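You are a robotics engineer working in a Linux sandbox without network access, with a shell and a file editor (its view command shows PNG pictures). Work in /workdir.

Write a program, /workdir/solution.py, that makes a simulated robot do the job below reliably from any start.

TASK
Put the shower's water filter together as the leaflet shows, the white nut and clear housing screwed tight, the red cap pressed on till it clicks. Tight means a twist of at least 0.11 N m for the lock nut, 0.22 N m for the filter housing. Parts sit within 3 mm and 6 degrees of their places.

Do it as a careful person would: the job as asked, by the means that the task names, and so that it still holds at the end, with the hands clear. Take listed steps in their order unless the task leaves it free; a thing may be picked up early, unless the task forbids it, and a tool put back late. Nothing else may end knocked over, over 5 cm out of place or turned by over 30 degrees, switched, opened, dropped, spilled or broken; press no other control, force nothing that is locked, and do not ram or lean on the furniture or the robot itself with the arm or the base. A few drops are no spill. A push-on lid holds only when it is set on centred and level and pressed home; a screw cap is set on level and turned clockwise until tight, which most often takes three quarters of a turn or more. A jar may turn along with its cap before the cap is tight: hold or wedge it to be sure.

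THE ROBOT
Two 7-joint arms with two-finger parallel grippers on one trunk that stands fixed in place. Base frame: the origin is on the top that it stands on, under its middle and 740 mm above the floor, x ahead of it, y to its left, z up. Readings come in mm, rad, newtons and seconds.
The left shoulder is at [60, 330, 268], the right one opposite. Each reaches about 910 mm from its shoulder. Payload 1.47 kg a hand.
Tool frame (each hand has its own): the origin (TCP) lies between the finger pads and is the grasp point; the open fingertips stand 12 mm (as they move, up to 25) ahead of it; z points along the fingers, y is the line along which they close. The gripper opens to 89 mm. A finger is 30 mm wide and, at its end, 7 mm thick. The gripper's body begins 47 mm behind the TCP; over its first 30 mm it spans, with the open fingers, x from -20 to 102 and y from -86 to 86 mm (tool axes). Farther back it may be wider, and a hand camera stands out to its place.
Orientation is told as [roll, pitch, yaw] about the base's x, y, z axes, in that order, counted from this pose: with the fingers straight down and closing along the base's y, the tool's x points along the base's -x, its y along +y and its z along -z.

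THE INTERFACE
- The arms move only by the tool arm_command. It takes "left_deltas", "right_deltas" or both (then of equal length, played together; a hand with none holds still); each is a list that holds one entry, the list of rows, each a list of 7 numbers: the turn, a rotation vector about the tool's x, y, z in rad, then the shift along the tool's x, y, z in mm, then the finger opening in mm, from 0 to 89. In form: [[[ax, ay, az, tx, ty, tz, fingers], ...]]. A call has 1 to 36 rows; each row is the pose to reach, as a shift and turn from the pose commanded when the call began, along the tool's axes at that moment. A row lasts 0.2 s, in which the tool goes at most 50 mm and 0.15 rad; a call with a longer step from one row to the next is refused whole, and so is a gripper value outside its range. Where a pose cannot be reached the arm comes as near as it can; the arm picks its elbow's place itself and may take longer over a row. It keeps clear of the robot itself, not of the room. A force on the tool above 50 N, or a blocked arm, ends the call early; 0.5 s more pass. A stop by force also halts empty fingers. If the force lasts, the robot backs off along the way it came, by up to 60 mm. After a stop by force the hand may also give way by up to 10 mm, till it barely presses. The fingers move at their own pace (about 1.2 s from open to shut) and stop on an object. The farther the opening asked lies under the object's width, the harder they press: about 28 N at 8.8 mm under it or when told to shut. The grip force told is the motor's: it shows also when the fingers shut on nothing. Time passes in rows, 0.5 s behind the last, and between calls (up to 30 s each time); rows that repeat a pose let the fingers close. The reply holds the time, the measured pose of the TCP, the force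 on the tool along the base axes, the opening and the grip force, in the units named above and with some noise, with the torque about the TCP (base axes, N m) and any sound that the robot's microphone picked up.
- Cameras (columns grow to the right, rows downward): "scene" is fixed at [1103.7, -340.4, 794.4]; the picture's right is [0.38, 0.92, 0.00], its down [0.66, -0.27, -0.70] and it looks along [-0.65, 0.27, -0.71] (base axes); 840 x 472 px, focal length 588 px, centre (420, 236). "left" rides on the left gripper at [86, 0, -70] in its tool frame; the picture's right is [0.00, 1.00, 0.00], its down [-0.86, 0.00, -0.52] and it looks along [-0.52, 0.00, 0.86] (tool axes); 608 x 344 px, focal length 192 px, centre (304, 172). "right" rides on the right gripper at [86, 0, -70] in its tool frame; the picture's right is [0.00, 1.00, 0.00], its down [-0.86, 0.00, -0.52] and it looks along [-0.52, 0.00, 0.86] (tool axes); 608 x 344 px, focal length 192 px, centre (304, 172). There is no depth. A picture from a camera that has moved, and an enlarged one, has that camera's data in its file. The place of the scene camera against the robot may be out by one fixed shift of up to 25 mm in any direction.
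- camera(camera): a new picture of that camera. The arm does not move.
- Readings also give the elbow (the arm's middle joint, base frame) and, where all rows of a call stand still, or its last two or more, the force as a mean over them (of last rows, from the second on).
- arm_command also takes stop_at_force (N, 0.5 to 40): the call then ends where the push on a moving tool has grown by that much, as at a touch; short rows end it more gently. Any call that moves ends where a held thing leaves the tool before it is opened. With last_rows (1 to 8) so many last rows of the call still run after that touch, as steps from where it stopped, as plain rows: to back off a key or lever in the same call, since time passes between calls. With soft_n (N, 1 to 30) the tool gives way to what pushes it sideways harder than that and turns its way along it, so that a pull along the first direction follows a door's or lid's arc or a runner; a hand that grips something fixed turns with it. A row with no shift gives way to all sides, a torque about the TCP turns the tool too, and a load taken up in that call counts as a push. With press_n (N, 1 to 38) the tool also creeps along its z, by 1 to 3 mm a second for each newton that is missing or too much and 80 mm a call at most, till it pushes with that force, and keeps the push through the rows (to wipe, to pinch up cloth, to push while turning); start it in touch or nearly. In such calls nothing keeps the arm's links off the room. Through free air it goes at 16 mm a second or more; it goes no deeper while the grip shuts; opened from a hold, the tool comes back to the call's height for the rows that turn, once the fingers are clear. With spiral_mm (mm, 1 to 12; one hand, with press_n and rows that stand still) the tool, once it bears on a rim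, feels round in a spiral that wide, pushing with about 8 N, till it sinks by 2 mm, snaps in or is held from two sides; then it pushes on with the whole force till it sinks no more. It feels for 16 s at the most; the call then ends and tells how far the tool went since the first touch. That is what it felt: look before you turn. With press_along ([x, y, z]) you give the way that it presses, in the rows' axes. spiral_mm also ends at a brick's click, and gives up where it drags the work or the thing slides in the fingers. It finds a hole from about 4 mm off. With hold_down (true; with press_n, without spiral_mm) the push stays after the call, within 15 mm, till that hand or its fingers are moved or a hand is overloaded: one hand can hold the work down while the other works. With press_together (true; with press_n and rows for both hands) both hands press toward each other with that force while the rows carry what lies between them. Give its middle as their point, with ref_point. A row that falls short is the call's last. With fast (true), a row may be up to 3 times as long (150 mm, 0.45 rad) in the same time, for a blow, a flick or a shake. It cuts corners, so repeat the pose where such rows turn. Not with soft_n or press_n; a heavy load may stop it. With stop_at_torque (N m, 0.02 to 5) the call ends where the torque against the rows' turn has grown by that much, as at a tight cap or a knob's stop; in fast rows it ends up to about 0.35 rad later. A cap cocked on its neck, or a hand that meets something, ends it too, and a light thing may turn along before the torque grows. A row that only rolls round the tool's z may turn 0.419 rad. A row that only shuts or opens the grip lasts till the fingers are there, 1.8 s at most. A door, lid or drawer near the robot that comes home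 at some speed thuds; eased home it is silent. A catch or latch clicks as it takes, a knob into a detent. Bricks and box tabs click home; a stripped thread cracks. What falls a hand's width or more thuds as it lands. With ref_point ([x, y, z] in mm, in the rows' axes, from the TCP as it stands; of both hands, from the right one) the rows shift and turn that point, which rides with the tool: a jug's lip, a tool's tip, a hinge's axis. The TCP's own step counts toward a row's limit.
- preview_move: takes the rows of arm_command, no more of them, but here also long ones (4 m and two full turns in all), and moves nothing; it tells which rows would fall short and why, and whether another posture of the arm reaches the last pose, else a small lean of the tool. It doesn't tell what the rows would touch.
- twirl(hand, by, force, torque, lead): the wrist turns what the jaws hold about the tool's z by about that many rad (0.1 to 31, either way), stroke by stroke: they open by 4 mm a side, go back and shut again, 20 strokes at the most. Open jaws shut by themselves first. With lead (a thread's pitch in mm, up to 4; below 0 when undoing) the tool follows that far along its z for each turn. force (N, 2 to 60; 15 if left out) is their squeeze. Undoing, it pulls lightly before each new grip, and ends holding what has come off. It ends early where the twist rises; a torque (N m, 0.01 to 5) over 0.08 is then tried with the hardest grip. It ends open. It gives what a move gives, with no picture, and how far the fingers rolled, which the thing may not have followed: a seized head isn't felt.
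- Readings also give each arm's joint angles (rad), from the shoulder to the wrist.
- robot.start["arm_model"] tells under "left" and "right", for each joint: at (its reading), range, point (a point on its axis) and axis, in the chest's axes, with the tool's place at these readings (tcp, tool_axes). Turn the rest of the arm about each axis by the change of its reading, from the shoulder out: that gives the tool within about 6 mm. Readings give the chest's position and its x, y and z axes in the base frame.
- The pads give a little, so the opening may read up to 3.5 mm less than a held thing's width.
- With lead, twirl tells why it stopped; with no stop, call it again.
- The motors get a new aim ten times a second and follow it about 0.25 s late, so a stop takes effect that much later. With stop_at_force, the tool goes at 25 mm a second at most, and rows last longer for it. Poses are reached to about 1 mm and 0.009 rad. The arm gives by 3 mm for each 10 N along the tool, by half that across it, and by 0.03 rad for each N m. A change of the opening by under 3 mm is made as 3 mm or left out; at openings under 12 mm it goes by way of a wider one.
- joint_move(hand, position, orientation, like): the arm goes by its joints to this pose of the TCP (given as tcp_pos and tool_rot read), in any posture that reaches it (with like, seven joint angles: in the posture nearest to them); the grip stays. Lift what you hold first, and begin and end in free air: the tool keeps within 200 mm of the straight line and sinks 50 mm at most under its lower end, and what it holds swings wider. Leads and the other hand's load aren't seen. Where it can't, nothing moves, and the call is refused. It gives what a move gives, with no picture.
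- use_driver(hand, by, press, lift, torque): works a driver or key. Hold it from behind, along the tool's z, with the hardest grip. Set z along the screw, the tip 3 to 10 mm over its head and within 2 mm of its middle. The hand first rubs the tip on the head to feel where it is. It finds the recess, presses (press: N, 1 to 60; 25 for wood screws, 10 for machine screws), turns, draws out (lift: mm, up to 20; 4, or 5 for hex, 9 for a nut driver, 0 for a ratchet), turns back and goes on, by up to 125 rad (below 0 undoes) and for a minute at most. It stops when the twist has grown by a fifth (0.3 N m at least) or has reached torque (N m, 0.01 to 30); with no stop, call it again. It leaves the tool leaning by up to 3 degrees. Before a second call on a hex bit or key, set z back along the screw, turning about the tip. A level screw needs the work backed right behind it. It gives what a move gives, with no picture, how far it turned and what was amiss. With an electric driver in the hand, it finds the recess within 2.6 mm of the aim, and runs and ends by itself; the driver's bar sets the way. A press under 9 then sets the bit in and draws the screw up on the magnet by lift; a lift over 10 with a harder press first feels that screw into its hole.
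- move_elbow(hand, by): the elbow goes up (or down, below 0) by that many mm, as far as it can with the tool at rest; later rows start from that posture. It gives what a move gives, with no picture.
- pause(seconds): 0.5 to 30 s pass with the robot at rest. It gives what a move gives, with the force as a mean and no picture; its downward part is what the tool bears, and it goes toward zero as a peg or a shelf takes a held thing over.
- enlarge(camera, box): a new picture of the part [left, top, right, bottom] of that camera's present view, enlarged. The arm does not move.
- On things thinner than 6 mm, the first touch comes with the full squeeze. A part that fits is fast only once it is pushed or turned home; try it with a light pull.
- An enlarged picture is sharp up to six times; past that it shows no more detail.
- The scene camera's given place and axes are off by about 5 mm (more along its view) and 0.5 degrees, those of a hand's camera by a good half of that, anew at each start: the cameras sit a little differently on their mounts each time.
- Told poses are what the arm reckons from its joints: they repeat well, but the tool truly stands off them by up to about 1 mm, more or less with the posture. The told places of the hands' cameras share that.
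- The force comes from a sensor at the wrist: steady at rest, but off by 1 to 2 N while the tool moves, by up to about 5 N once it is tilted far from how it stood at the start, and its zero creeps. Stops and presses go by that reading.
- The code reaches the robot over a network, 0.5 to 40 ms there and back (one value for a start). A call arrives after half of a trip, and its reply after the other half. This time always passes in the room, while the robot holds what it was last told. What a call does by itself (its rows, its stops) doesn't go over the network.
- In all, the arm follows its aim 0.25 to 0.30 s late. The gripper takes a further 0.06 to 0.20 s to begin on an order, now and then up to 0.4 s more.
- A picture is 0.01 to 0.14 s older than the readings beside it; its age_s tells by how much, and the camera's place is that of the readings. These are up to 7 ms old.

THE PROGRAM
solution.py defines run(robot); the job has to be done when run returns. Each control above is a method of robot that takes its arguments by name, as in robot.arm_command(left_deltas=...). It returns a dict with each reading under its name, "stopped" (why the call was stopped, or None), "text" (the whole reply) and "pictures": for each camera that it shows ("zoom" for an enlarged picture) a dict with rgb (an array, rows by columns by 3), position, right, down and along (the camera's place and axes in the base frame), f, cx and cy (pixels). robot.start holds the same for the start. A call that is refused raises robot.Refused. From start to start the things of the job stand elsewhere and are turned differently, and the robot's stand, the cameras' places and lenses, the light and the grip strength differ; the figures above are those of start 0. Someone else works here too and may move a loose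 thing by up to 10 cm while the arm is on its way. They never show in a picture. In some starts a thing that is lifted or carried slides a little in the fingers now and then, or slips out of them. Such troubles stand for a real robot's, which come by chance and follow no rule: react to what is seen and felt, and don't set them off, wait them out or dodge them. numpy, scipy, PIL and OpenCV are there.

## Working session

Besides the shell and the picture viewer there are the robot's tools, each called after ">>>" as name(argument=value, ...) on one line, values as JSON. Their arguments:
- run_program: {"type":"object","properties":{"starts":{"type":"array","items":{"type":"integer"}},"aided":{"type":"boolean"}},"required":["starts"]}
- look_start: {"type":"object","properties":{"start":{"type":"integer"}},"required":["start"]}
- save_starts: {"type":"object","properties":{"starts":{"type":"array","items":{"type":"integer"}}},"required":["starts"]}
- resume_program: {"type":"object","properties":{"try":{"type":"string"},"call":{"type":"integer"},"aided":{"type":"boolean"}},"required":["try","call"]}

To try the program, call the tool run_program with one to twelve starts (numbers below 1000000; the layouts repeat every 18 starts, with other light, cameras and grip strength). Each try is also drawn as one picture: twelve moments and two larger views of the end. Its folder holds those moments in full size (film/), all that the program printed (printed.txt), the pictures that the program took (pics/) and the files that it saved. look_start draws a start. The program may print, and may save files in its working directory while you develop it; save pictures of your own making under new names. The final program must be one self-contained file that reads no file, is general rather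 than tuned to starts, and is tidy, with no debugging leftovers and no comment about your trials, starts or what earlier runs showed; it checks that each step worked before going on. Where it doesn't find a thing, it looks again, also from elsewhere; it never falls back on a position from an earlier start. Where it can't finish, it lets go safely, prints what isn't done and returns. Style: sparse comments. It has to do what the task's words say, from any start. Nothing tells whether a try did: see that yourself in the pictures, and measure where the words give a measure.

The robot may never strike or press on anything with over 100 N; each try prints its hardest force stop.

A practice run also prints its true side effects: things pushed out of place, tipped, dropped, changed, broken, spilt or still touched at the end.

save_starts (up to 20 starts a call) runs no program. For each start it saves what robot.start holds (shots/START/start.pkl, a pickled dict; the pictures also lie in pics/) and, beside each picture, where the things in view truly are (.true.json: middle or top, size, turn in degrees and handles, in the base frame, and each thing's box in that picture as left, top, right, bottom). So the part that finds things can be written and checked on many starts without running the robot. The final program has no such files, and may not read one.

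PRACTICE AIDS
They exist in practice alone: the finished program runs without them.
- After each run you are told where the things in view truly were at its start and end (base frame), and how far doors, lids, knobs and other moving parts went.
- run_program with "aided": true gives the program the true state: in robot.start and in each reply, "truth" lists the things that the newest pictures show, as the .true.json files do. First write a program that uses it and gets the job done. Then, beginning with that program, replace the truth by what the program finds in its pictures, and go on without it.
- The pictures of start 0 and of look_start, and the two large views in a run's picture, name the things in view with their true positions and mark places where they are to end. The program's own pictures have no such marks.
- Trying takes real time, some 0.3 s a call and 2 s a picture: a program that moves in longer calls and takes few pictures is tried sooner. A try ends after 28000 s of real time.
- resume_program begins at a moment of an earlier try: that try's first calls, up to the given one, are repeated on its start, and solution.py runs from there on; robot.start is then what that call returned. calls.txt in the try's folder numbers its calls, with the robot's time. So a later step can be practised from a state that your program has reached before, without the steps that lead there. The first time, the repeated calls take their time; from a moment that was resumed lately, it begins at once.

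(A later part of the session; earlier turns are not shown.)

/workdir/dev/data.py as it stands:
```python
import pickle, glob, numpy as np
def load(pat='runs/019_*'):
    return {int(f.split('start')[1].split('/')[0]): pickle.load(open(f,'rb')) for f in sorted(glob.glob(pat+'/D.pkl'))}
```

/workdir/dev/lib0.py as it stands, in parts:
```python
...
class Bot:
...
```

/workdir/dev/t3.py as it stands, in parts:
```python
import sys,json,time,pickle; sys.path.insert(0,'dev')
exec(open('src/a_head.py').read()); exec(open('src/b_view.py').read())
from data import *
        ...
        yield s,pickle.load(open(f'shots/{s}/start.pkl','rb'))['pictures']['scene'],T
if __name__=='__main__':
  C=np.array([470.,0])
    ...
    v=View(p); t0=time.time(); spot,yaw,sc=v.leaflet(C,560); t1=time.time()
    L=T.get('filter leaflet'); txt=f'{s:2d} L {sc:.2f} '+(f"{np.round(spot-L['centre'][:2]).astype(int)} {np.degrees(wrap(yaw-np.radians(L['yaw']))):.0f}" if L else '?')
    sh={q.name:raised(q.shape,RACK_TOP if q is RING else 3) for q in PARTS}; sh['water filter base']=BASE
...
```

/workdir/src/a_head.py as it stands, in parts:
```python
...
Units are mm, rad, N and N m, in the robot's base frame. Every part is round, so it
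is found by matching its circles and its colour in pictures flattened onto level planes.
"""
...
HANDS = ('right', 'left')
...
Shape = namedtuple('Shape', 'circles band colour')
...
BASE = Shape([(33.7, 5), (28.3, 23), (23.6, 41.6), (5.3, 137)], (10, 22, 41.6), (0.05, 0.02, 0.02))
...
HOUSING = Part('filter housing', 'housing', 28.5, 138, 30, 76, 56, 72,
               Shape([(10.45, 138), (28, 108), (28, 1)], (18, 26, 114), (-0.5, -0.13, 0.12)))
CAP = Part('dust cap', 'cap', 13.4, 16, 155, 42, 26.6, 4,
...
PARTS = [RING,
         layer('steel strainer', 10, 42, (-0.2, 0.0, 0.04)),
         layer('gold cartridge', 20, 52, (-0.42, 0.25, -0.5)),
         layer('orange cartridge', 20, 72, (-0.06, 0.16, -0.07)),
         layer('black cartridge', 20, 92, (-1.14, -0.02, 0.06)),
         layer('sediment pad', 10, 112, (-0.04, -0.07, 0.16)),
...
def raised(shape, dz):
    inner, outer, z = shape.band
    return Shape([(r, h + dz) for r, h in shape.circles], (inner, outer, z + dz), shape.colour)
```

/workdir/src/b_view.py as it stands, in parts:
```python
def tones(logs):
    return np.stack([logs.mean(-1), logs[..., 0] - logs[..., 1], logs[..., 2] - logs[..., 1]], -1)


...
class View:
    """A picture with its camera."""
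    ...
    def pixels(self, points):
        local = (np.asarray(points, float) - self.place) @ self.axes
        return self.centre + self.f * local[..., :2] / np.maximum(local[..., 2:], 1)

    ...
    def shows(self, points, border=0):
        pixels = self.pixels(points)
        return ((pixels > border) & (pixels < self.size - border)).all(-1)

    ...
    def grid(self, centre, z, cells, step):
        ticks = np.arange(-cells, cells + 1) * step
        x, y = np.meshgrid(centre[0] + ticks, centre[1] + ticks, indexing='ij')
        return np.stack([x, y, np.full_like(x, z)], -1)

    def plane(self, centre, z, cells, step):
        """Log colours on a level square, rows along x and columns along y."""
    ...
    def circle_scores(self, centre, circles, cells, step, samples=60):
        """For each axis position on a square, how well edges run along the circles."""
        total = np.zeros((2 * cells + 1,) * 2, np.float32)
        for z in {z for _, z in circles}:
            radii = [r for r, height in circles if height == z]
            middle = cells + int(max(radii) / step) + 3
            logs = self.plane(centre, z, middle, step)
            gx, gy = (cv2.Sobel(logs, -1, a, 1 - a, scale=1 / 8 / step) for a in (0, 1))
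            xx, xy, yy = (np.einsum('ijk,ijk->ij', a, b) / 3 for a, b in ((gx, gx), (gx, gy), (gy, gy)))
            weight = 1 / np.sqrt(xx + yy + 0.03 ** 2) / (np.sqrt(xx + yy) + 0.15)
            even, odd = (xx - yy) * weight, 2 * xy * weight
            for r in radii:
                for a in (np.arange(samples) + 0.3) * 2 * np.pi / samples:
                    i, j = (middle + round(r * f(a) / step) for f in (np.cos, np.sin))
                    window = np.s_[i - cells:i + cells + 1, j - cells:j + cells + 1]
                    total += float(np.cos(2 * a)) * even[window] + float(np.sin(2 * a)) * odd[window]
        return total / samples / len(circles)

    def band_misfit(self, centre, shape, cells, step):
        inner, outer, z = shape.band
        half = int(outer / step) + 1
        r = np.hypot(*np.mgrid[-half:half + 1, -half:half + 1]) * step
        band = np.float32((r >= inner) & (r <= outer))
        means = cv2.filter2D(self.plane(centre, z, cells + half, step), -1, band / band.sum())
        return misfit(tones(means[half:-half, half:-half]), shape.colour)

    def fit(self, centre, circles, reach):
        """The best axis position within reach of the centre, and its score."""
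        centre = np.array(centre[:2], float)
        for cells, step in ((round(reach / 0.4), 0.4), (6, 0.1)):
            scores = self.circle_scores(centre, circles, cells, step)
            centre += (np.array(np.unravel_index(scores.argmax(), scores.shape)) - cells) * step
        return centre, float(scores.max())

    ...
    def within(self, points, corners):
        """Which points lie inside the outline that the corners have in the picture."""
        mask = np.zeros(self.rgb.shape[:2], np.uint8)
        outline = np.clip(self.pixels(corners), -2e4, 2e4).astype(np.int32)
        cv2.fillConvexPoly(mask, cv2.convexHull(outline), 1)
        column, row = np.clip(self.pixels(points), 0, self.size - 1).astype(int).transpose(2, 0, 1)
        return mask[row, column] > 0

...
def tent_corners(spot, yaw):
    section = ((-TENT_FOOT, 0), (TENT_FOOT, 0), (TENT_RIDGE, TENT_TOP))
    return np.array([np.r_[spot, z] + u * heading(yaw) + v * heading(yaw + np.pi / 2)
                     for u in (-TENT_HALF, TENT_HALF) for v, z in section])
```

View /tmp/m.png

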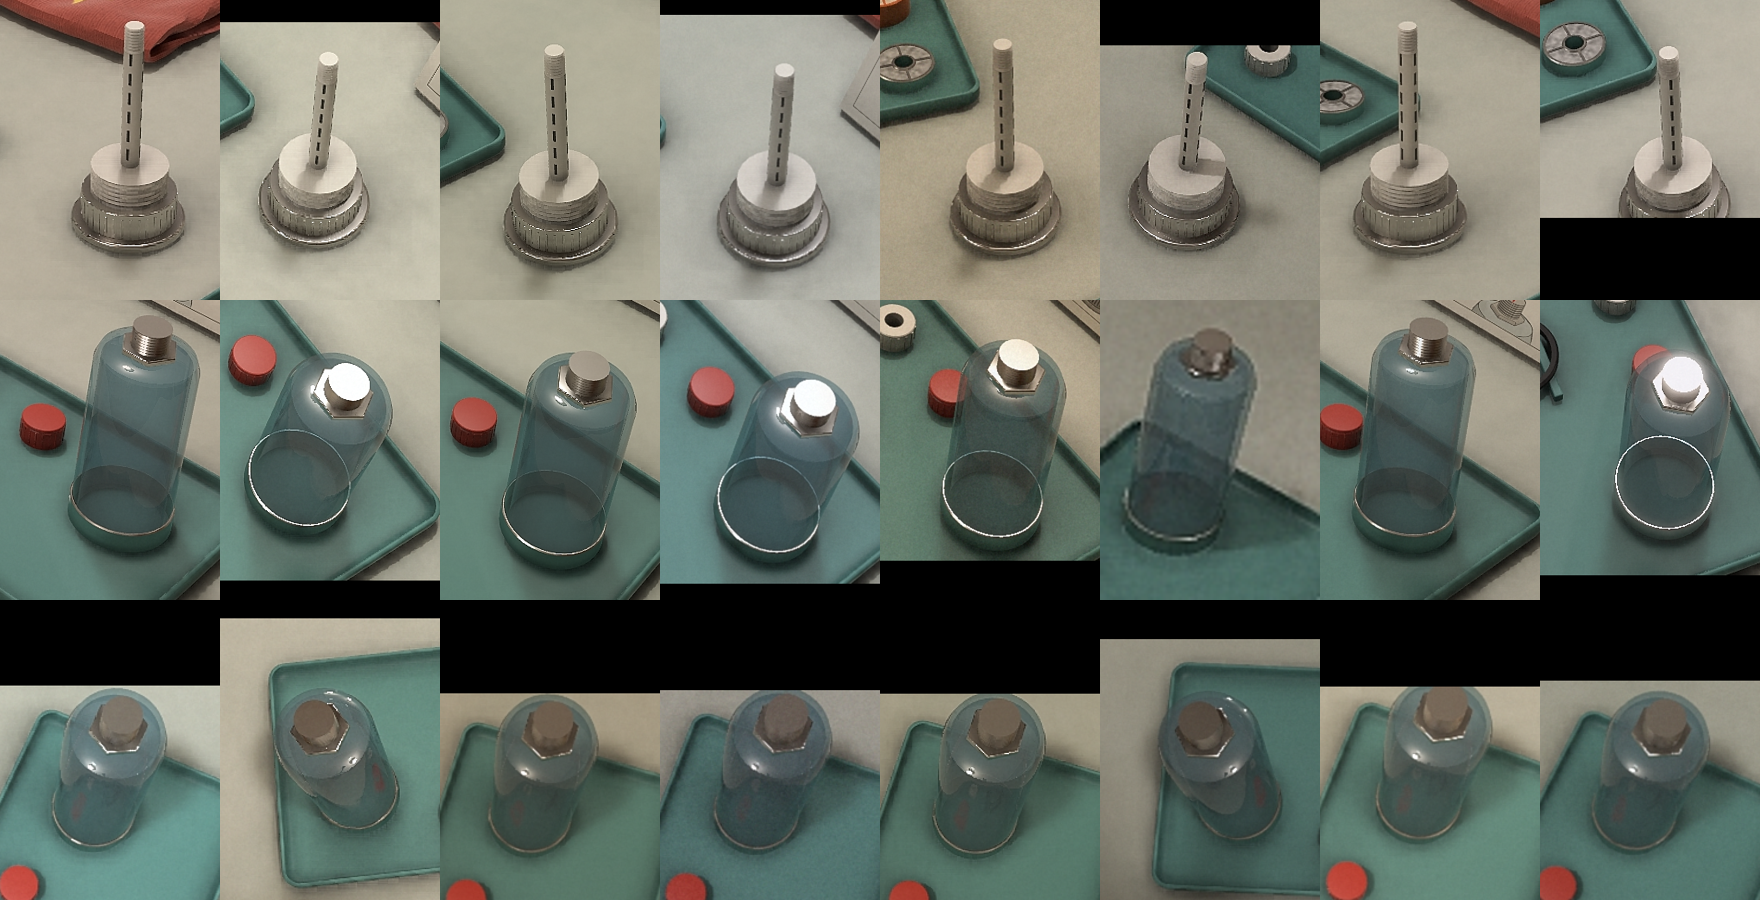

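```bash
cd /workdir; cat > dev/t5.py <<'EOF'
import sys; sys.path.insert(0,'dev')
from t3 import *
A=load()
def best(v,c,circ,w=7):
    return v.fit(c,circ,w)
# profile of scores over radius and height for base and housing
for n,z0,rs,zs in (('water filter base',0,np.arange(22,37,0.7),(0,3,5,8,12,20,23,26,39,41.6)),('filter housing',4,np.arange(24,31,0.5),(0,8,12,14,16,95,100,105,110,115,120)),('filter housing',4,np.arange(9,17,0.5),(118,122,126,130,138))):
  for tag in ('hover','tile'):
    M=[]
    for s,a in A.items():
        X=np.r_[a['T'][n]['centre'][:2],0]
        for d in a['D']:
            if d['tag']!=tag: continue
            v=View(d['pic'],np.zeros(3))
            if not (v.shows(X,50) and v.shows(X+[0,0,140],30)): continue
            if tag=='hover' and np.linalg.norm(X[:2]-v.place[:2])>220: continue
            if tag=='hover': c=X[:2]
            else:
                ref=[q for q in PARTS[1:7] if v.shows(np.array(a['T'][q.name]['centre']),30)]
                if not ref: continue
                o=[]
                for q in ref:
                    t=a['T'][q.name]; z=t['foot_top_z'][0]; cc,sc=v.fit(t['centre'],raised(q.shape,z).circles,30); o.append(cc-t['centre'][:2])
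                c=X[:2]+np.median(o,0)
            M.append([[v.circle_scores(c,[(r,z0+z)],8,0.6).max() for r in rs] for z in zs])
    print(n,tag,len(M)); print('     ',' '.join(f'{r:4.1f}' for r in rs))
    for z,row in zip(zs,np.mean(M,0)): print(f'{z:5.0f}',' '.join(f'{x*100:4.0f}' for x in row))
EOF
python3 dev/t5.py
```

```text
water filter base hover 10
      22.0 22.7 23.4 24.1 24.8 25.5 26.2 26.9 27.6 28.3 29.0 29.7 30.4 31.1 31.8 32.5 33.2 33.9 34.6 35.3 36.0 36.7
    0   16   16   17   18   20   21   23   23   21   22   22   24   25   26   27   29   31   33   33   30   26   24
    3   16   16   17   20   21   23   24   23   22   22   23   24   25   26   28   30   32   33   33   29   26   24
    5   16   17   18   21   23   25   25   24   23   23   23   24   24   26   28   30   33   34   32   28   25   24
    8   17   18   20   22   25   27   28   25   24   23   23   25   25   25   28   30   33   33   31   27   24   23
   12   18   19   21   24   29   30   29   26   24   24   24   24   24   25   28   31   33   32   29   26   24   22
   20   19   22   24   31   35   34   29   25   24   25   25   24   24   24   27   29   29   28   26   24   22   20
   23   20   23   25   33   36   33   28   25   24   25   24   23   24   25   26   28   27   25   24   23   21   20
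   26   21   23   27   35   36   33   28   26   24   25   24   22   24   25   26   26   25   23   23   22   21   19
   39   23   28   38   39   34   29   27   25   24   23   22   21   21   21   21   19   17   16   15   16   15   16
   42   24   30   39   38   32   29   27   24   24   22   21   21   19   20   19   18   17   16   15   15   15   15
water filter base tile 7
      22.0 22.7 23.4 24.1 24.8 25.5 26.2 26.9 27.6 28.3 29.0 29.7 30.4 31.1 31.8 32.5 33.2 33.9 34.6 35.3 36.0 36.7
    0   17   18   19   20   21   21   22   23   23   23   23   24   24   24   25   26   26   26   27   26   25   24
    3   11   13   15   16   18   18   21   21   22   22   23   24   24   25   26   26   27   27   27   26   25   25
    5   10   10   12   13   15   16   18   20   21   21   22   24   24   25   26   27   27   27   28   26   25   24
    8   11   12   11   10   11   12   14   15   18   19   20   21   21   23   25   25   25   26   27   25   24   23
   12   13   13   13   14   14   13   12   12   13   13   15   17   18   20   21   21   21   23   23   21   22   21
   20   16   16   19   19   20   19   20   20   18   18   20   19   16   15   14   14   14   14   13   13   12   12
   23   17   17   19   20   20   20   20   20   19   19   21   20   17   15   14   13   12   11   11   11   10   10
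   26   16   17   20   22   21   20   21   20   19   19   21   19   17   16   14   13   12   11   11   10    9    9
   39   18   20   28   34   25   20   17   16   15   15   14   14   13   12   12   11   10   10   10   10    9    9
   42   18   21   31   36   25   21   18   16   15   15   14   13   11   11   10    9    9    8    8    8    8    8
filter housing hover 4
      24.0 24.5 25.0 25.5 26.0 26.5 27.0 27.5 28.0 28.5 29.0 29.5 30.0 30.5
    0   19   20   21   21   20   20   20   21   21   22   22   22   23   23
    8   18   18   18   18   20   20   22   21   22   22   23   23   24   23
   12   16   17   17   19   19   20   21   22   22   23   23   24   23   22
   14   15   16   17   19   19   20   21   22   23   23   23   24   23   22
   16   14   15   17   18   19   20   21   22   23   23   24   24   23   22
   95   19   18   18   18   19   18   19   20   19   19   20   21   21   18
  100   20   21   23   22   21   22   23   23   22   20   22   22   20   17
  105   23   25   24   23   24   25   27   26   21   22   23   20   18   16
  110   24   25   24   24   27   30   26   23   22   23   20   17   16   16
  115   25   25   24   25   30   28   24   23   23   21   18   17   16   15
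  120   24   24   25   29   30   25   23   23   22   19   16   15   14   13
filter housing tile 6
      24.0 24.5 25.0 25.5 26.0 26.5 27.0 27.5 28.0 28.5 29.0 29.5 30.0 30.5
    0   26   26   27   27   28   28   30   32   35   40   41   43   44   42
    8   28   30   31   31   32   33   35   37   48   53   52   53   53   48
   12   26   27   29   29   32   33   36   37   52   58   59   54   55   46
   14   22   24   26   28   30   33   36   38   53   58   58   54   54   44
   16   20   21   24   25   27   32   34   39   53   56   57   52   51   41
   95    9    9    9   10   10   10   12   13   12   12   14   14   13   13
  100   12   12   14   14   14   15   15   16   15   15   15   15   15   14
  105   15   15   17   17   16   16   16   17   16   16   16   17   16   14
  110   17   19   22   21   19   23   22   20   19   20   21   21   19   17
  115   21   25   24   22   23   26   25   23   22   21   21   20   18   16
  120   23   25   23   22   26   30   27   24   23   22   20   18   16   14
filter housing hover 4
       9.0  9.5 10.0 10.5 11.0 11.5 12.0 12.5 13.0 13.5 14.0 14.5 15.0 15.5 16.0 16.5
  118   21   22   23   24   26   26   27   26   25   28   29   29   27   25   22   22
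  122   21   22   23   26   26   27   28   28   27   29   29   30   26   24   22   21
  126   21   22   24   28   29   29   29   28   29   30   29   29   25   24   23   22
  130   21   22   29   33   31   30   29   28   29   30   30   29   24   24   23   22
  138   21   23   32   32   29   29   29   29   30   29   27   25   23   22   20   21
filter housing tile 6
       9.0  9.5 10.0 10.5 11.0 11.5 12.0 12.5 13.0 13.5 14.0 14.5 15.0 15.5 16.0 16.5
  118   19   19   21   21   22   20   22   21   20   21   22   23   23   23   21   21
  122   23   25   27   29   28   27   28   28   27   27   26   25   25   26   26   25
  126   24   27   32   36   37   33   30   29   29   30   28   26   28   27   27   27
  130   24   27   36   41   41   36   30   29   28   27   27   26   27   27   26   26
  138   25   28   41   49   46   33   28   26   26   25   23   21   21   22   21   19
```

```bash
cd /workdir; python3 - <<'EOF'
import re
s=open('src/a_head.py').read()
s=s.replace("Shape([(10.45, 138), (28, 108), (28, 1)], (18, 26, 114), (-0.5, -0.13, 0.12))","Shape([(10.45, 138), (26, 116), (29, 13)], (17, 25, 116), (-0.5, -0.13, 0.12))")
open('src/a_head.py','w').write(s)
EOF
cat > dev/t6.py <<'EOF'
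import sys; sys.path.insert(0,'dev')
from t3 import *
A=load()
def views(a):
    W={'scene':View(a['D'][0]['pic']).white}
    for h in HANDS: W[h]=View(a['start']['pictures'][h]).white
    for d in a['D']:
        yield d['tag'],View(d['pic'],W[d.get('h','scene')])
if __name__=='__main__':
  for n,shape,z0 in (('water filter base',BASE,0),('filter housing',raised(HOUSING.shape,4),4)):
    for s,a in A.items():
        L=a['T']['filter leaflet']; tc=tent_corners(np.array(L['centre'][:2]),np.radians(L['yaw'])); X=np.r_[a['T'][n]['centre'][:2],0]; txt=f'{n[:6]} {s}'
        for tag,v in views(a):
            if tag=='wide' or not (v.shows(X,25) and v.shows(X+[0,0,140],15)): continue
            C=X[:2]; reach=250 if tag!='scene' else 450; step=1.0 if reach<300 else 1.4; cells=round(reach/step)
            S=v.circle_scores(C,shape.circles,cells,step,40); Mf=v.band_misfit(C,shape,cells,step); G=v.grid(C,shape.band[2],cells,step)
            S2=S-0.06*np.minimum(Mf,8); S2[~v.shows(G,4)|v.within(G,tc)]=-1
            near=np.hypot(*(G[...,:2]-C).transpose(2,0,1))<(12 if tag=='hover' else 36)
            i=np.unravel_index(np.where(near,S2,-1).argmax(),S.shape); far=np.hypot(*(G[...,:2]-G[i][:2]).transpose(2,0,1))>45
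            j=np.unravel_index(np.where(far,S2,-1).argmax(),S.shape)
            col=tones(v.plane(G[i],shape.band[2],30,1.0))[(np.hypot(*np.mgrid[-30:31,-30:31])>shape.band[0])&(np.hypot(*np.mgrid[-30:31,-30:31])<shape.band[1])].mean(0)
            px=v.pixels(G[j]); who=min(a['T'].values(),key=lambda t:np.linalg.norm(v.pixels(t['centre'])-px)); dd=np.linalg.norm(v.pixels(who['centre'])-px)*np.linalg.norm(G[j]-v.place)/v.f
            txt+=f"\n   {tag[:2]} {S[i]:.2f} {S2[i]:.2f} {col} / {S2[j]:.2f} {who['name'][:6] if dd<45 else G[j][:2].astype(int)}"
        print(txt.replace('\n',''))
EOF
python3 dev/t6.py
```

```text
water  19   sc 0.14 0.14 [0.01 0.03 0.01] / 0.14 [ 457 -254]   ti 0.21 0.21 [0.   0.03 0.01] / 0.17 [ 448 -311]   ho 0.25 0.25 [0.13 0.02 0.02] / 0.07 [327   2]
water  20   sc 0.16 0.16 [0.02 0.01 0.02] / 0.15 [548 -46]   ti 0.24 0.24 [0.01 0.01 0.01] / 0.17 [548 -47]   ho 0.29 0.28 [-0.01  0.03  0.02] / 0.05 [ 625 -111]
water  22   sc 0.14 0.14 [0.01 0.02 0.01] / 0.15 [ 455 -268]   ti 0.20 0.19 [-0.02  0.02  0.01] / 0.18 [ 436 -330]   ho 0.26 0.26 [0.11 0.03 0.02] / 0.13 [ 247 -104]   ho 0.28 0.28 [0.05 0.03 0.01] / 0.09 [ 610 -337]
water  25   sc 0.11 0.11 [0.03 0.01 0.02] / 0.15 [ 427 -224]   ti 0.23 0.23 [-0.02  0.02  0.02] / 0.17 [ 427 -225]   ho 0.30 0.30 [-0.02  0.02  0.01] / 0.07 [445 -56]
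water  28   sc 0.15 0.15 [0.02 0.01 0.01] / 0.14 [ 470 -224]   ti 0.25 0.25 [-0.    0.02  0.01] / 0.17 [ 445 -285]   ho 0.31 0.31 [0.06 0.03 0.02] / 0.09 [457 -64]
water  30   sc 0.20 0.20 [-0.04  0.03  0.01] / 0.08 [ 635 -155]   ti 0.29 0.28 [-0.1   0.03  0.01] / 0.06 [638 -64]   ho 0.27 0.27 [0.1  0.02 0.01] / 0.05 [633 299]   ho 0.28 0.28 [-0.03  0.02  0.01] / 0.07 [484 214]
water  33   sc 0.09 0.09 [0.02 0.03 0.01] / 0.13 [ 345 -378]   ti 0.16 0.15 [0.01 0.03 0.01] / 0.17 [ 462 -298]   ho 0.31 0.31 [0.07 0.02 0.02] / 0.09 steel    ho 0.27 0.27 [0.03 0.02 0.01] / 0.08 [ 565 -345]
water  34   sc 0.16 0.16 [0.03 0.02 0.01] / 0.16 water    ti 0.26 0.26 [-0.04  0.02  0.01] / 0.18 [ 431 -229]   ho 0.26 0.26 [0.08 0.02 0.01] / 0.07 [309  -4]
filter 19   sc 0.14 0.12 [-0.38 -0.11  0.06] / 0.10 dust c   ti 0.20 0.19 [-0.41 -0.11  0.06] / 0.14 dust c   ho 0.18 0.17 [-0.45 -0.12  0.07] / 0.14 lock n
filter 20   sc 0.27 0.26 [-0.38 -0.14  0.08] / 0.13 lock n   ti 0.36 0.35 [-0.45 -0.15  0.09] / 0.13 lock n   ho 0.19 0.17 [-0.7  -0.14  0.07] / 0.15 lock n   ho 0.21 0.20 [-0.53 -0.14  0.07] / 0.10 lock n
filter 22   sc 0.22 0.20 [-0.36 -0.12  0.07] / 0.11 dust c   ti 0.30 0.28 [-0.37 -0.12  0.07] / 0.14 dust c   ho 0.18 0.17 [-0.49 -0.12  0.07] / 0.17 lock n
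filter 25   sc 0.27 0.26 [-0.33 -0.14  0.08] / 0.11 dust c   ti 0.39 0.38 [-0.4  -0.15  0.09] / 0.14 dust c   ho 0.18 0.17 [-0.57 -0.13  0.07] / 0.16 lock n
filter 28   ti 0.36 0.35 [-0.33 -0.14  0.08] / 0.12 [ 653 -203]   ho 0.19 0.18 [-0.49 -0.1   0.07] / 0.18 lock n
filter 30   sc 0.12 0.10 [-0.56 -0.1   0.05] / 0.05 lock n   ho 0.18 0.16 [-0.68 -0.12  0.06] / 0.14 lock n   ho 0.19 0.18 [-0.59 -0.15  0.07] / 0.10 [562 306]
filter 33   sc 0.16 0.14 [-0.36 -0.1   0.05] / 0.11 dust c   ti 0.21 0.20 [-0.4  -0.11  0.06] / 0.16 dust c   ho 0.14 0.13 [-0.57 -0.11  0.06] / 0.15 lock n
filter 34   sc 0.27 0.24 [-0.24 -0.09  0.08] / 0.15 filter   ti 0.36 0.35 [-0.32 -0.1   0.08] / 0.14 filter   ho 0.19 0.18 [-0.47 -0.12  0.07] / 0.16 lock n
```

```bash
cd /workdir; python3 - <<'EOF'
s=open('src/b_view.py').read()
old=s[s.index("            for r in radii:"):s.index("    def band_misfit")]
new='''            for r in radii:
                score = np.zeros_like(total)
                for a in (np.arange(samples) + 0.3) * 2 * np.pi / samples:
                    i, j = (middle + round(r * f(a) / step) for f in (np.cos, np.sin))
                    window = np.s_[i - cells:i + cells + 1, j - cells:j + cells + 1]
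                    score += float(np.cos(2 * a)) * even[window] + float(np.sin(2 * a)) * odd[window]
                total += np.log(np.maximum(score / samples, 0) + 0.05)
        return np.exp(total / len(circles)) - 0.05

'''
s=s.replace(old,new).replace("how well edges run along the circles","how well edges run along all the circles")
open('src/b_view.py','w').write(s)
s=open('src/a_head.py').read()
s=s.replace("(-0.5, -0.13, 0.12)","(-0.48, -0.12, 0.07)")
open('src/a_head.py','w').write(s)
EOF
sed -i 's/ {col} / /' dev/t6.py; python3 dev/t6.py
```

```text
water  19   sc 0.12 0.12 / 0.05 [ 849 -228]   ti 0.19 0.19 / 0.05 water    ho 0.24 0.24 / 0.07 [327   2]
water  20   sc 0.15 0.15 / 0.06 [548 -46]   ti 0.22 0.22 / 0.07 sedime   ho 0.26 0.26 / 0.04 [480 105]
water  22   sc 0.13 0.13 / 0.09 [ 750 -307]   ti 0.19 0.18 / 0.06 [ 287 -341]   ho 0.24 0.24 / 0.08 [ 247 -103]   ho 0.27 0.27 / 0.08 [ 610 -337]
water  25   sc 0.10 0.10 / 0.06 [ 427 -224]   ti 0.22 0.22 / 0.06 [ 342 -331]   ho 0.30 0.29 / 0.07 [445 -56]
water  28   sc 0.14 0.14 / 0.07 [ 737 -293]   ti 0.25 0.24 / 0.06 [ 292 -353]   ho 0.30 0.30 / 0.08 [447 -66]
water  30   sc 0.17 0.17 / 0.07 [ 635 -155]   ti 0.27 0.26 / 0.06 [638 -64]   ho 0.25 0.25 / 0.05 [520  52]   ho 0.28 0.27 / 0.07 [484 214]
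water  33   sc 0.09 0.09 / 0.06 [741 -33]   ti 0.16 0.15 / 0.06 [ 377 -306]   ho 0.30 0.30 / 0.09 steel    ho 0.27 0.27 / 0.06 [ 359 -274]
water  34   sc 0.13 0.13 / 0.08 dust c   ti 0.24 0.24 / 0.07 water    ho 0.25 0.25 / 0.07 [322  -2]
filter 19   sc 0.13 0.13 / 0.09 lock n   ti 0.18 0.18 / 0.09 lock n   ho 0.18 0.18 / 0.08 dust c
filter 20   sc 0.25 0.24 / 0.09 lock n   ti 0.33 0.32 / 0.10 lock n   ho 0.19 0.17 / 0.09 lock n   ho 0.20 0.20 / 0.07 dust c
filter 22   sc 0.21 0.20 / 0.12 lock n   ti 0.27 0.27 / 0.12 lock n   ho 0.18 0.18 / 0.08 lock n
filter 25   sc 0.26 0.25 / 0.09 dust c   ti 0.36 0.35 / 0.11 lock n   ho 0.18 0.18 / 0.07 dust c
filter 28   ti 0.33 0.32 / 0.07 sealin   ho 0.18 0.18 / 0.08 dust c
filter 30   sc 0.12 0.11 / 0.03 [493 174]   ho 0.17 0.16 / 0.10 lock n   ho 0.18 0.18 / 0.07 dust c
filter 33   sc 0.16 0.15 / 0.07 dust c   ti 0.19 0.19 / 0.09 dust c   ho 0.14 0.14 / 0.07 dust c
filter 34   sc 0.25 0.23 / 0.09 filter   ti 0.34 0.33 / 0.08 lock n   ho 0.17 0.17 / 0.08 lock n
```

```bash
cd /workdir; cat > dev/e14.py <<'EOF'
def run(robot):
    b = Bot(robot); h='right'
    for rows in ([[0,0,0,0,0,-50,89]], [[0,0,0,0,0,-50,89],[0,0,0,-700,0,-50,89],[0,0,0,-100,0,-50,89]], [[0,0,2.5,0,0,0,89]], [[0,0,-1,0,0,0,89],[0,0,-2.5,0,0,0,89],[0,0,-4,0,0,0,89]], [[0,0,0,230,0,100,89]], [[0,0,0,0,350,0,89]]):
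        t=time.time(); r=robot.preview_move(right_deltas=[rows]); print(round(time.time()-t,2), {k:v for k,v in r.items() if k not in robot.start or k in('text','stopped','t')})
    print({k:v for k,v in robot.start.items() if k not in('pictures','arm_model','text')})
    print({k:v for k,v in robot.start['pictures']['left'].items() if k!='rgb'})
EOF
cat dev/lib0.py dev/v0.py dev/e14.py > solution.py
```

```text
(no output)
```

>>> run_program(starts=[3], aided=true)

```text
start 3: the program ran to its end; ended at 0 s after 6 calls; force stops 0; side effects: none; picture: runs/020_start3/film.png
truly, at the start (base frame, mm): water filter base middle [460.0, -146.0, 69.0], turned 72.0 degrees; sealing ring middle [660.0, -216.0, 14.0], turned 90.0 degrees; steel strainer middle [325.0, -140.0, 9.0], turned 90.0 degrees; gold cartridge middle [199.0, -300.0, 10.0], turned -11.0 degrees; orange cartridge middle [250.0, -140.0, 14.0], turned 90.0 degrees; black cartridge middle [325.0, -220.0, 14.0], turned 90.0 degrees; sediment pad middle [118.0, -75.0, 5.0], turned 72.0 degrees; lock nut middle [635.0, -135.0, 12.0], turned 90.0 degrees; filter housing middle [772.0, -160.0, 73.0], turned 90.0 degrees; dust cap middle [698.0, -135.0, 12.0], turned 90.0 degrees; small red t-shirt middle [296.0, 146.0, 11.0], its own corners (two of the hem, then the upper outer ends) [[269.0, 255.0, 12.0], [343.0, 255.0, 8.0], [362.0, 176.0, 9.0], [231.0, 174.0, 11.0]], the middle of its top edge [291.0, 258.0, 8.0], 27% lying open; filter leaflet middle [650.0, 124.0, 133.0], turned 12.0 degrees; filter layer tray middle [250.0, -180.0, 7.0], turned 0.0 degrees
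truly, at the end (base frame, mm): water filter base middle [460.0, -146.0, 69.0], turned 72.0 degrees; sealing ring middle [660.0, -216.0, 14.0], turned 90.0 degrees; steel strainer middle [325.0, -140.0, 9.0], turned 90.0 degrees; gold cartridge middle [199.0, -300.0, 10.0], turned -11.0 degrees; orange cartridge middle [250.0, -140.0, 14.0], turned 90.0 degrees; black cartridge middle [325.0, -220.0, 14.0], turned 90.0 degrees; sediment pad middle [118.0, -75.0, 5.0], turned 72.0 degrees; lock nut middle [635.0, -135.0, 12.0], turned 90.0 degrees; filter housing middle [772.0, -160.0, 73.0], turned 90.0 degrees; dust cap middle [698.0, -135.0, 12.0], turned 90.0 degrees; small red t-shirt middle [296.0, 146.0, 11.0], its own corners (two of the hem, then the upper outer ends) [[269.0, 255.0, 12.0], [343.0, 255.0, 8.0], [362.0, 176.0, 9.0], [231.0, 174.0, 11.0]], the middle of its top edge [291.0, 258.0, 8.0], 27% lying open; filter leaflet middle [650.0, 124.0, 133.0], turned 12.0 degrees; filter layer tray middle [250.0, -180.0, 7.0], turned 0.0 degrees
grip_force': 0.1, 'right_joint angles': [1.155, -0.922, -0.618, 2.218, -0.483, 1.726, -2.478], 'right_elbow': [4.0, -532.0, 478.9], 'chest position': [0.0, 0.2, 267.9], 'chest axes': [[1.0, -0.0002, 0.0], [0.0002, 1.0, 0.0], [0.0, 0.0, 1.0]], 'truth': [{'name': 'water filter base', 'centre': [460.0, -146.0, 69.0], 'size': [70.0, 70.0, 137.0], 'yaw': 72.0, 'tilt': 0, 'foot_top_z': [0.0, 137.0]}, {'name': 'sealing ring', 'centre': [660.0, -216.0, 14.0], 'size': [58.0, 57.0, 6.0], 'yaw': 90.0, 'tilt': 0, 'foot_top_z': [11.0, 17.0]}, {'name': 'steel strainer', 'centre': [325.0, -140.0, 9.0], 'size': [43.0, 41.0, 10.0], 'yaw': 90.0, 'tilt': 0, 'foot_top_z': [4.0, 14.0]}, {'name': 'gold cartridge', 'centre': [199.0, -300.0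, 10.0], 'size': [43.0, 41.0, 20.0], 'yaw': -11.0, 'tilt': 0, 'foot_top_z': [0.0, 20.0]}, {'name': 'orange cartridge', 'centre': [250.0, -140.0, 14.0], 'size': [43.0, 41.0, 20.0], 'yaw': 90.0, 'tilt': 0, 'foot_top_z': [4.0, 24.0]}, {'name': 'black cartridge', 'centre': [325.0, -220.0, 14.0], 'size': [43.0, 41.0, 20.0], 'yaw': 90.0, 'tilt': 0, 'foot_top_z': [4.0, 24.0]}, {'name': 'sediment pad', 'centre': [118.0, -75.0, 5.0], 'size': [43.0, 41.0, 10.0], 'yaw': 72.0, 'tilt': 0, 'foot_top_z': [0.0, 10.0]}, {'name': 'lock nut', 'centre': [635.0, -135.0, 12.0], 'size': [29.0, 28.0, 16.0], 'yaw': 90.0, 'tilt': 0, 'foot_top_z': [4.0, 20.0]}, {'name': 'filter housing', 'centre': [772.0, -160.0, 73.0], 'size': [57.0, 56.0, 138.0], 'yaw': 90.0, 'tilt': 0, 'foot_top_z': [4.0, 142.0]}, {'name': 'dust cap', 'centre': [698.0, -135.0, 12.0], 'size': [27.0, 27.0, 16.0], 'yaw': 90.0, 'tilt': 0, 'foot_top_z': [4.0, 20.0]}, {'name': 'small red t-shirt', 'centre': [296.0, 146.0, 11.0], 'corners': [[386.0, 46.0, 17.0], [393.0, 249.0, 2.0], [201.0, 246.0, 10.0], [208.0, 51.0, 19.0]], 'top_z': 34.0, 'own_corners': [[269.0, 255.0, 12.0], [343.0, 255.0, 8.0], [362.0, 176.0, 9.0], [231.0, 174.0, 11.0]], 'lies_open': 0.27, 'neck': [291.0, 258.0, 8.0]}, {'name': 'filter leaflet', 'centre': [650.0, 124.0, 133.0], 'size': [420.0, 193.0, 265.0], 'yaw': 12.0, 'tilt': 0, 'foot_top_z': [0.0, 265.0]}, {'name': 'filter layer tray', 'centre': [250.0, -180.0, 7.0], 'size': [240.0, 170.0, 13.0], 'yaw': 0.0, 'tilt': 0, 'foot_top_z': [0.0, 13.0]}]}
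{'position': array([301. ,  58. , 408.3]), 'right': array([ 9.0e-04,  1.0e+00, -2.3e-03]), 'down': array([8.557e-01, 4.000e-04, 5.174e-01]), 'along': array([ 0.5174, -0.0024, -0.8557]), 'f': 191.7, 'cx': 304.0, 'cy': 172.0, 'age_s': 0.026}
```

```bash
cd /workdir; cut -c1-900 runs/020_start3/printed.txt
```

```text
0.26 {'stopped': None, 'text': 'every row is in reach', 'every row is in reach': ''}
0.97 {'stopped': None, 'text': 'right hand would fall short: row 2, 3 (row 2: the arm is stretched; short by 384.0 mm and 0.0 rad; another posture of the arm reaches the last pose)', 'right hand would fall short': 'row 2, 3 (row 2: the arm is stretched; short by 384.0 mm and 0.0 rad; another posture of the arm reaches the last pose)'}
0.18 {'stopped': None, 'text': 'every row is in reach', 'every row is in reach': ''}
1.44 {'stopped': None, 'text': "right hand would fall short: row 2, 3 (row 2: the arm would meet the robot's body; short by 0.0 mm and 0.838 rad; another posture of the arm reaches the last pose)", 'right hand would fall short': "row 2, 3 (row 2: the arm would meet the robot's body; short by 0.0 mm and 0.838 rad; another posture of the arm reaches the last pose)"}
0.74 {'stopped': None, 'text': "right hand would fall short: row 1 (row 1: the arm would meet the robot's body; short by 35.0 mm and 0.0 rad; no clear posture reaches the last pose from here)", 'right hand would fall short': "row 1 (row 1: the arm would meet the robot's body; short by 35.0 mm and 0.0 rad; no clear posture reaches the last pose from here)"}
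0.96 {'stopped': None, 'text': 'right hand would fall short: row 1 (row 1: the arm would meet the other arm; short by 47.0 mm and 0.0 rad; no clear posture reaches the last pose from here; it does with the tool turned by [0.192, -0.192, 0.0] rad about the base axes)', 'right hand would fall short': 'row 1 (row 1: the arm would meet the other arm; short by 47.0 mm and 0.0 rad; no clear posture reaches the last pose from here; it does with the tool turned by [0.192, -0.192, 0.0] rad about the base axes)'}
{'stopped': None, 't': 0.0, 'left_tcp_pos': [386.9, 58.8, 338.7], 'left_tool_rot': [-0.002, -0.002, -0.002], 'left_contact_force': [0.0, 0.0, 0.0], 'left_wrist_torque': [0.0, 0.0, 0.0], 'left_gripper_width': 88.9, 'left_grip_force': 0.1, 'left_joint angles': [0.627, -0.187, 0.058, 1.923, 0.012, 1.403, -2.461], 'left_elbow': [56.1, 328.9, 566.0], 'right_tcp_pos': [343.1, -310.1, 352.7], 'right_tool_rot': [0.002, 0.002, 0.005], 'right_contact_force': [0.0, 0.0, 0.0], 'right_wrist_torque': [0.0, 0.0, 0.0], 'right_gripper_width': 88.9, 'right_grip_force': 0.1, 'right_joint angles': [1.155, -0.922, -0.618, 2.218, -0.483, 1.726, -2.478], 'right_elbow': [4.0, -532.0, 478.9], 'chest position': [0.0, 0.2, 267.9], 'chest axes': [[1.0, -0.0002, 0.0], [0.0002, 1.0, 0.0], [0.0, 0.0, 1.0]], 'truth': [{'name': 'water filter base', 'centre': [460.0, -146.0, 69.0], 'size': [70.0, 70.0, 137.0], 'yaw': 72.
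{'position': array([301. ,  58. , 408.3]), 'right': array([ 9.0e-04,  1.0e+00, -2.3e-03]), 'down': array([8.557e-01, 4.000e-04, 5.174e-01]), 'along': array([ 0.5174, -0.0024, -0.8557]), 'f': 191.7, 'cx': 304.0, 'cy': 172.0, 'age_s': 0.026}
```

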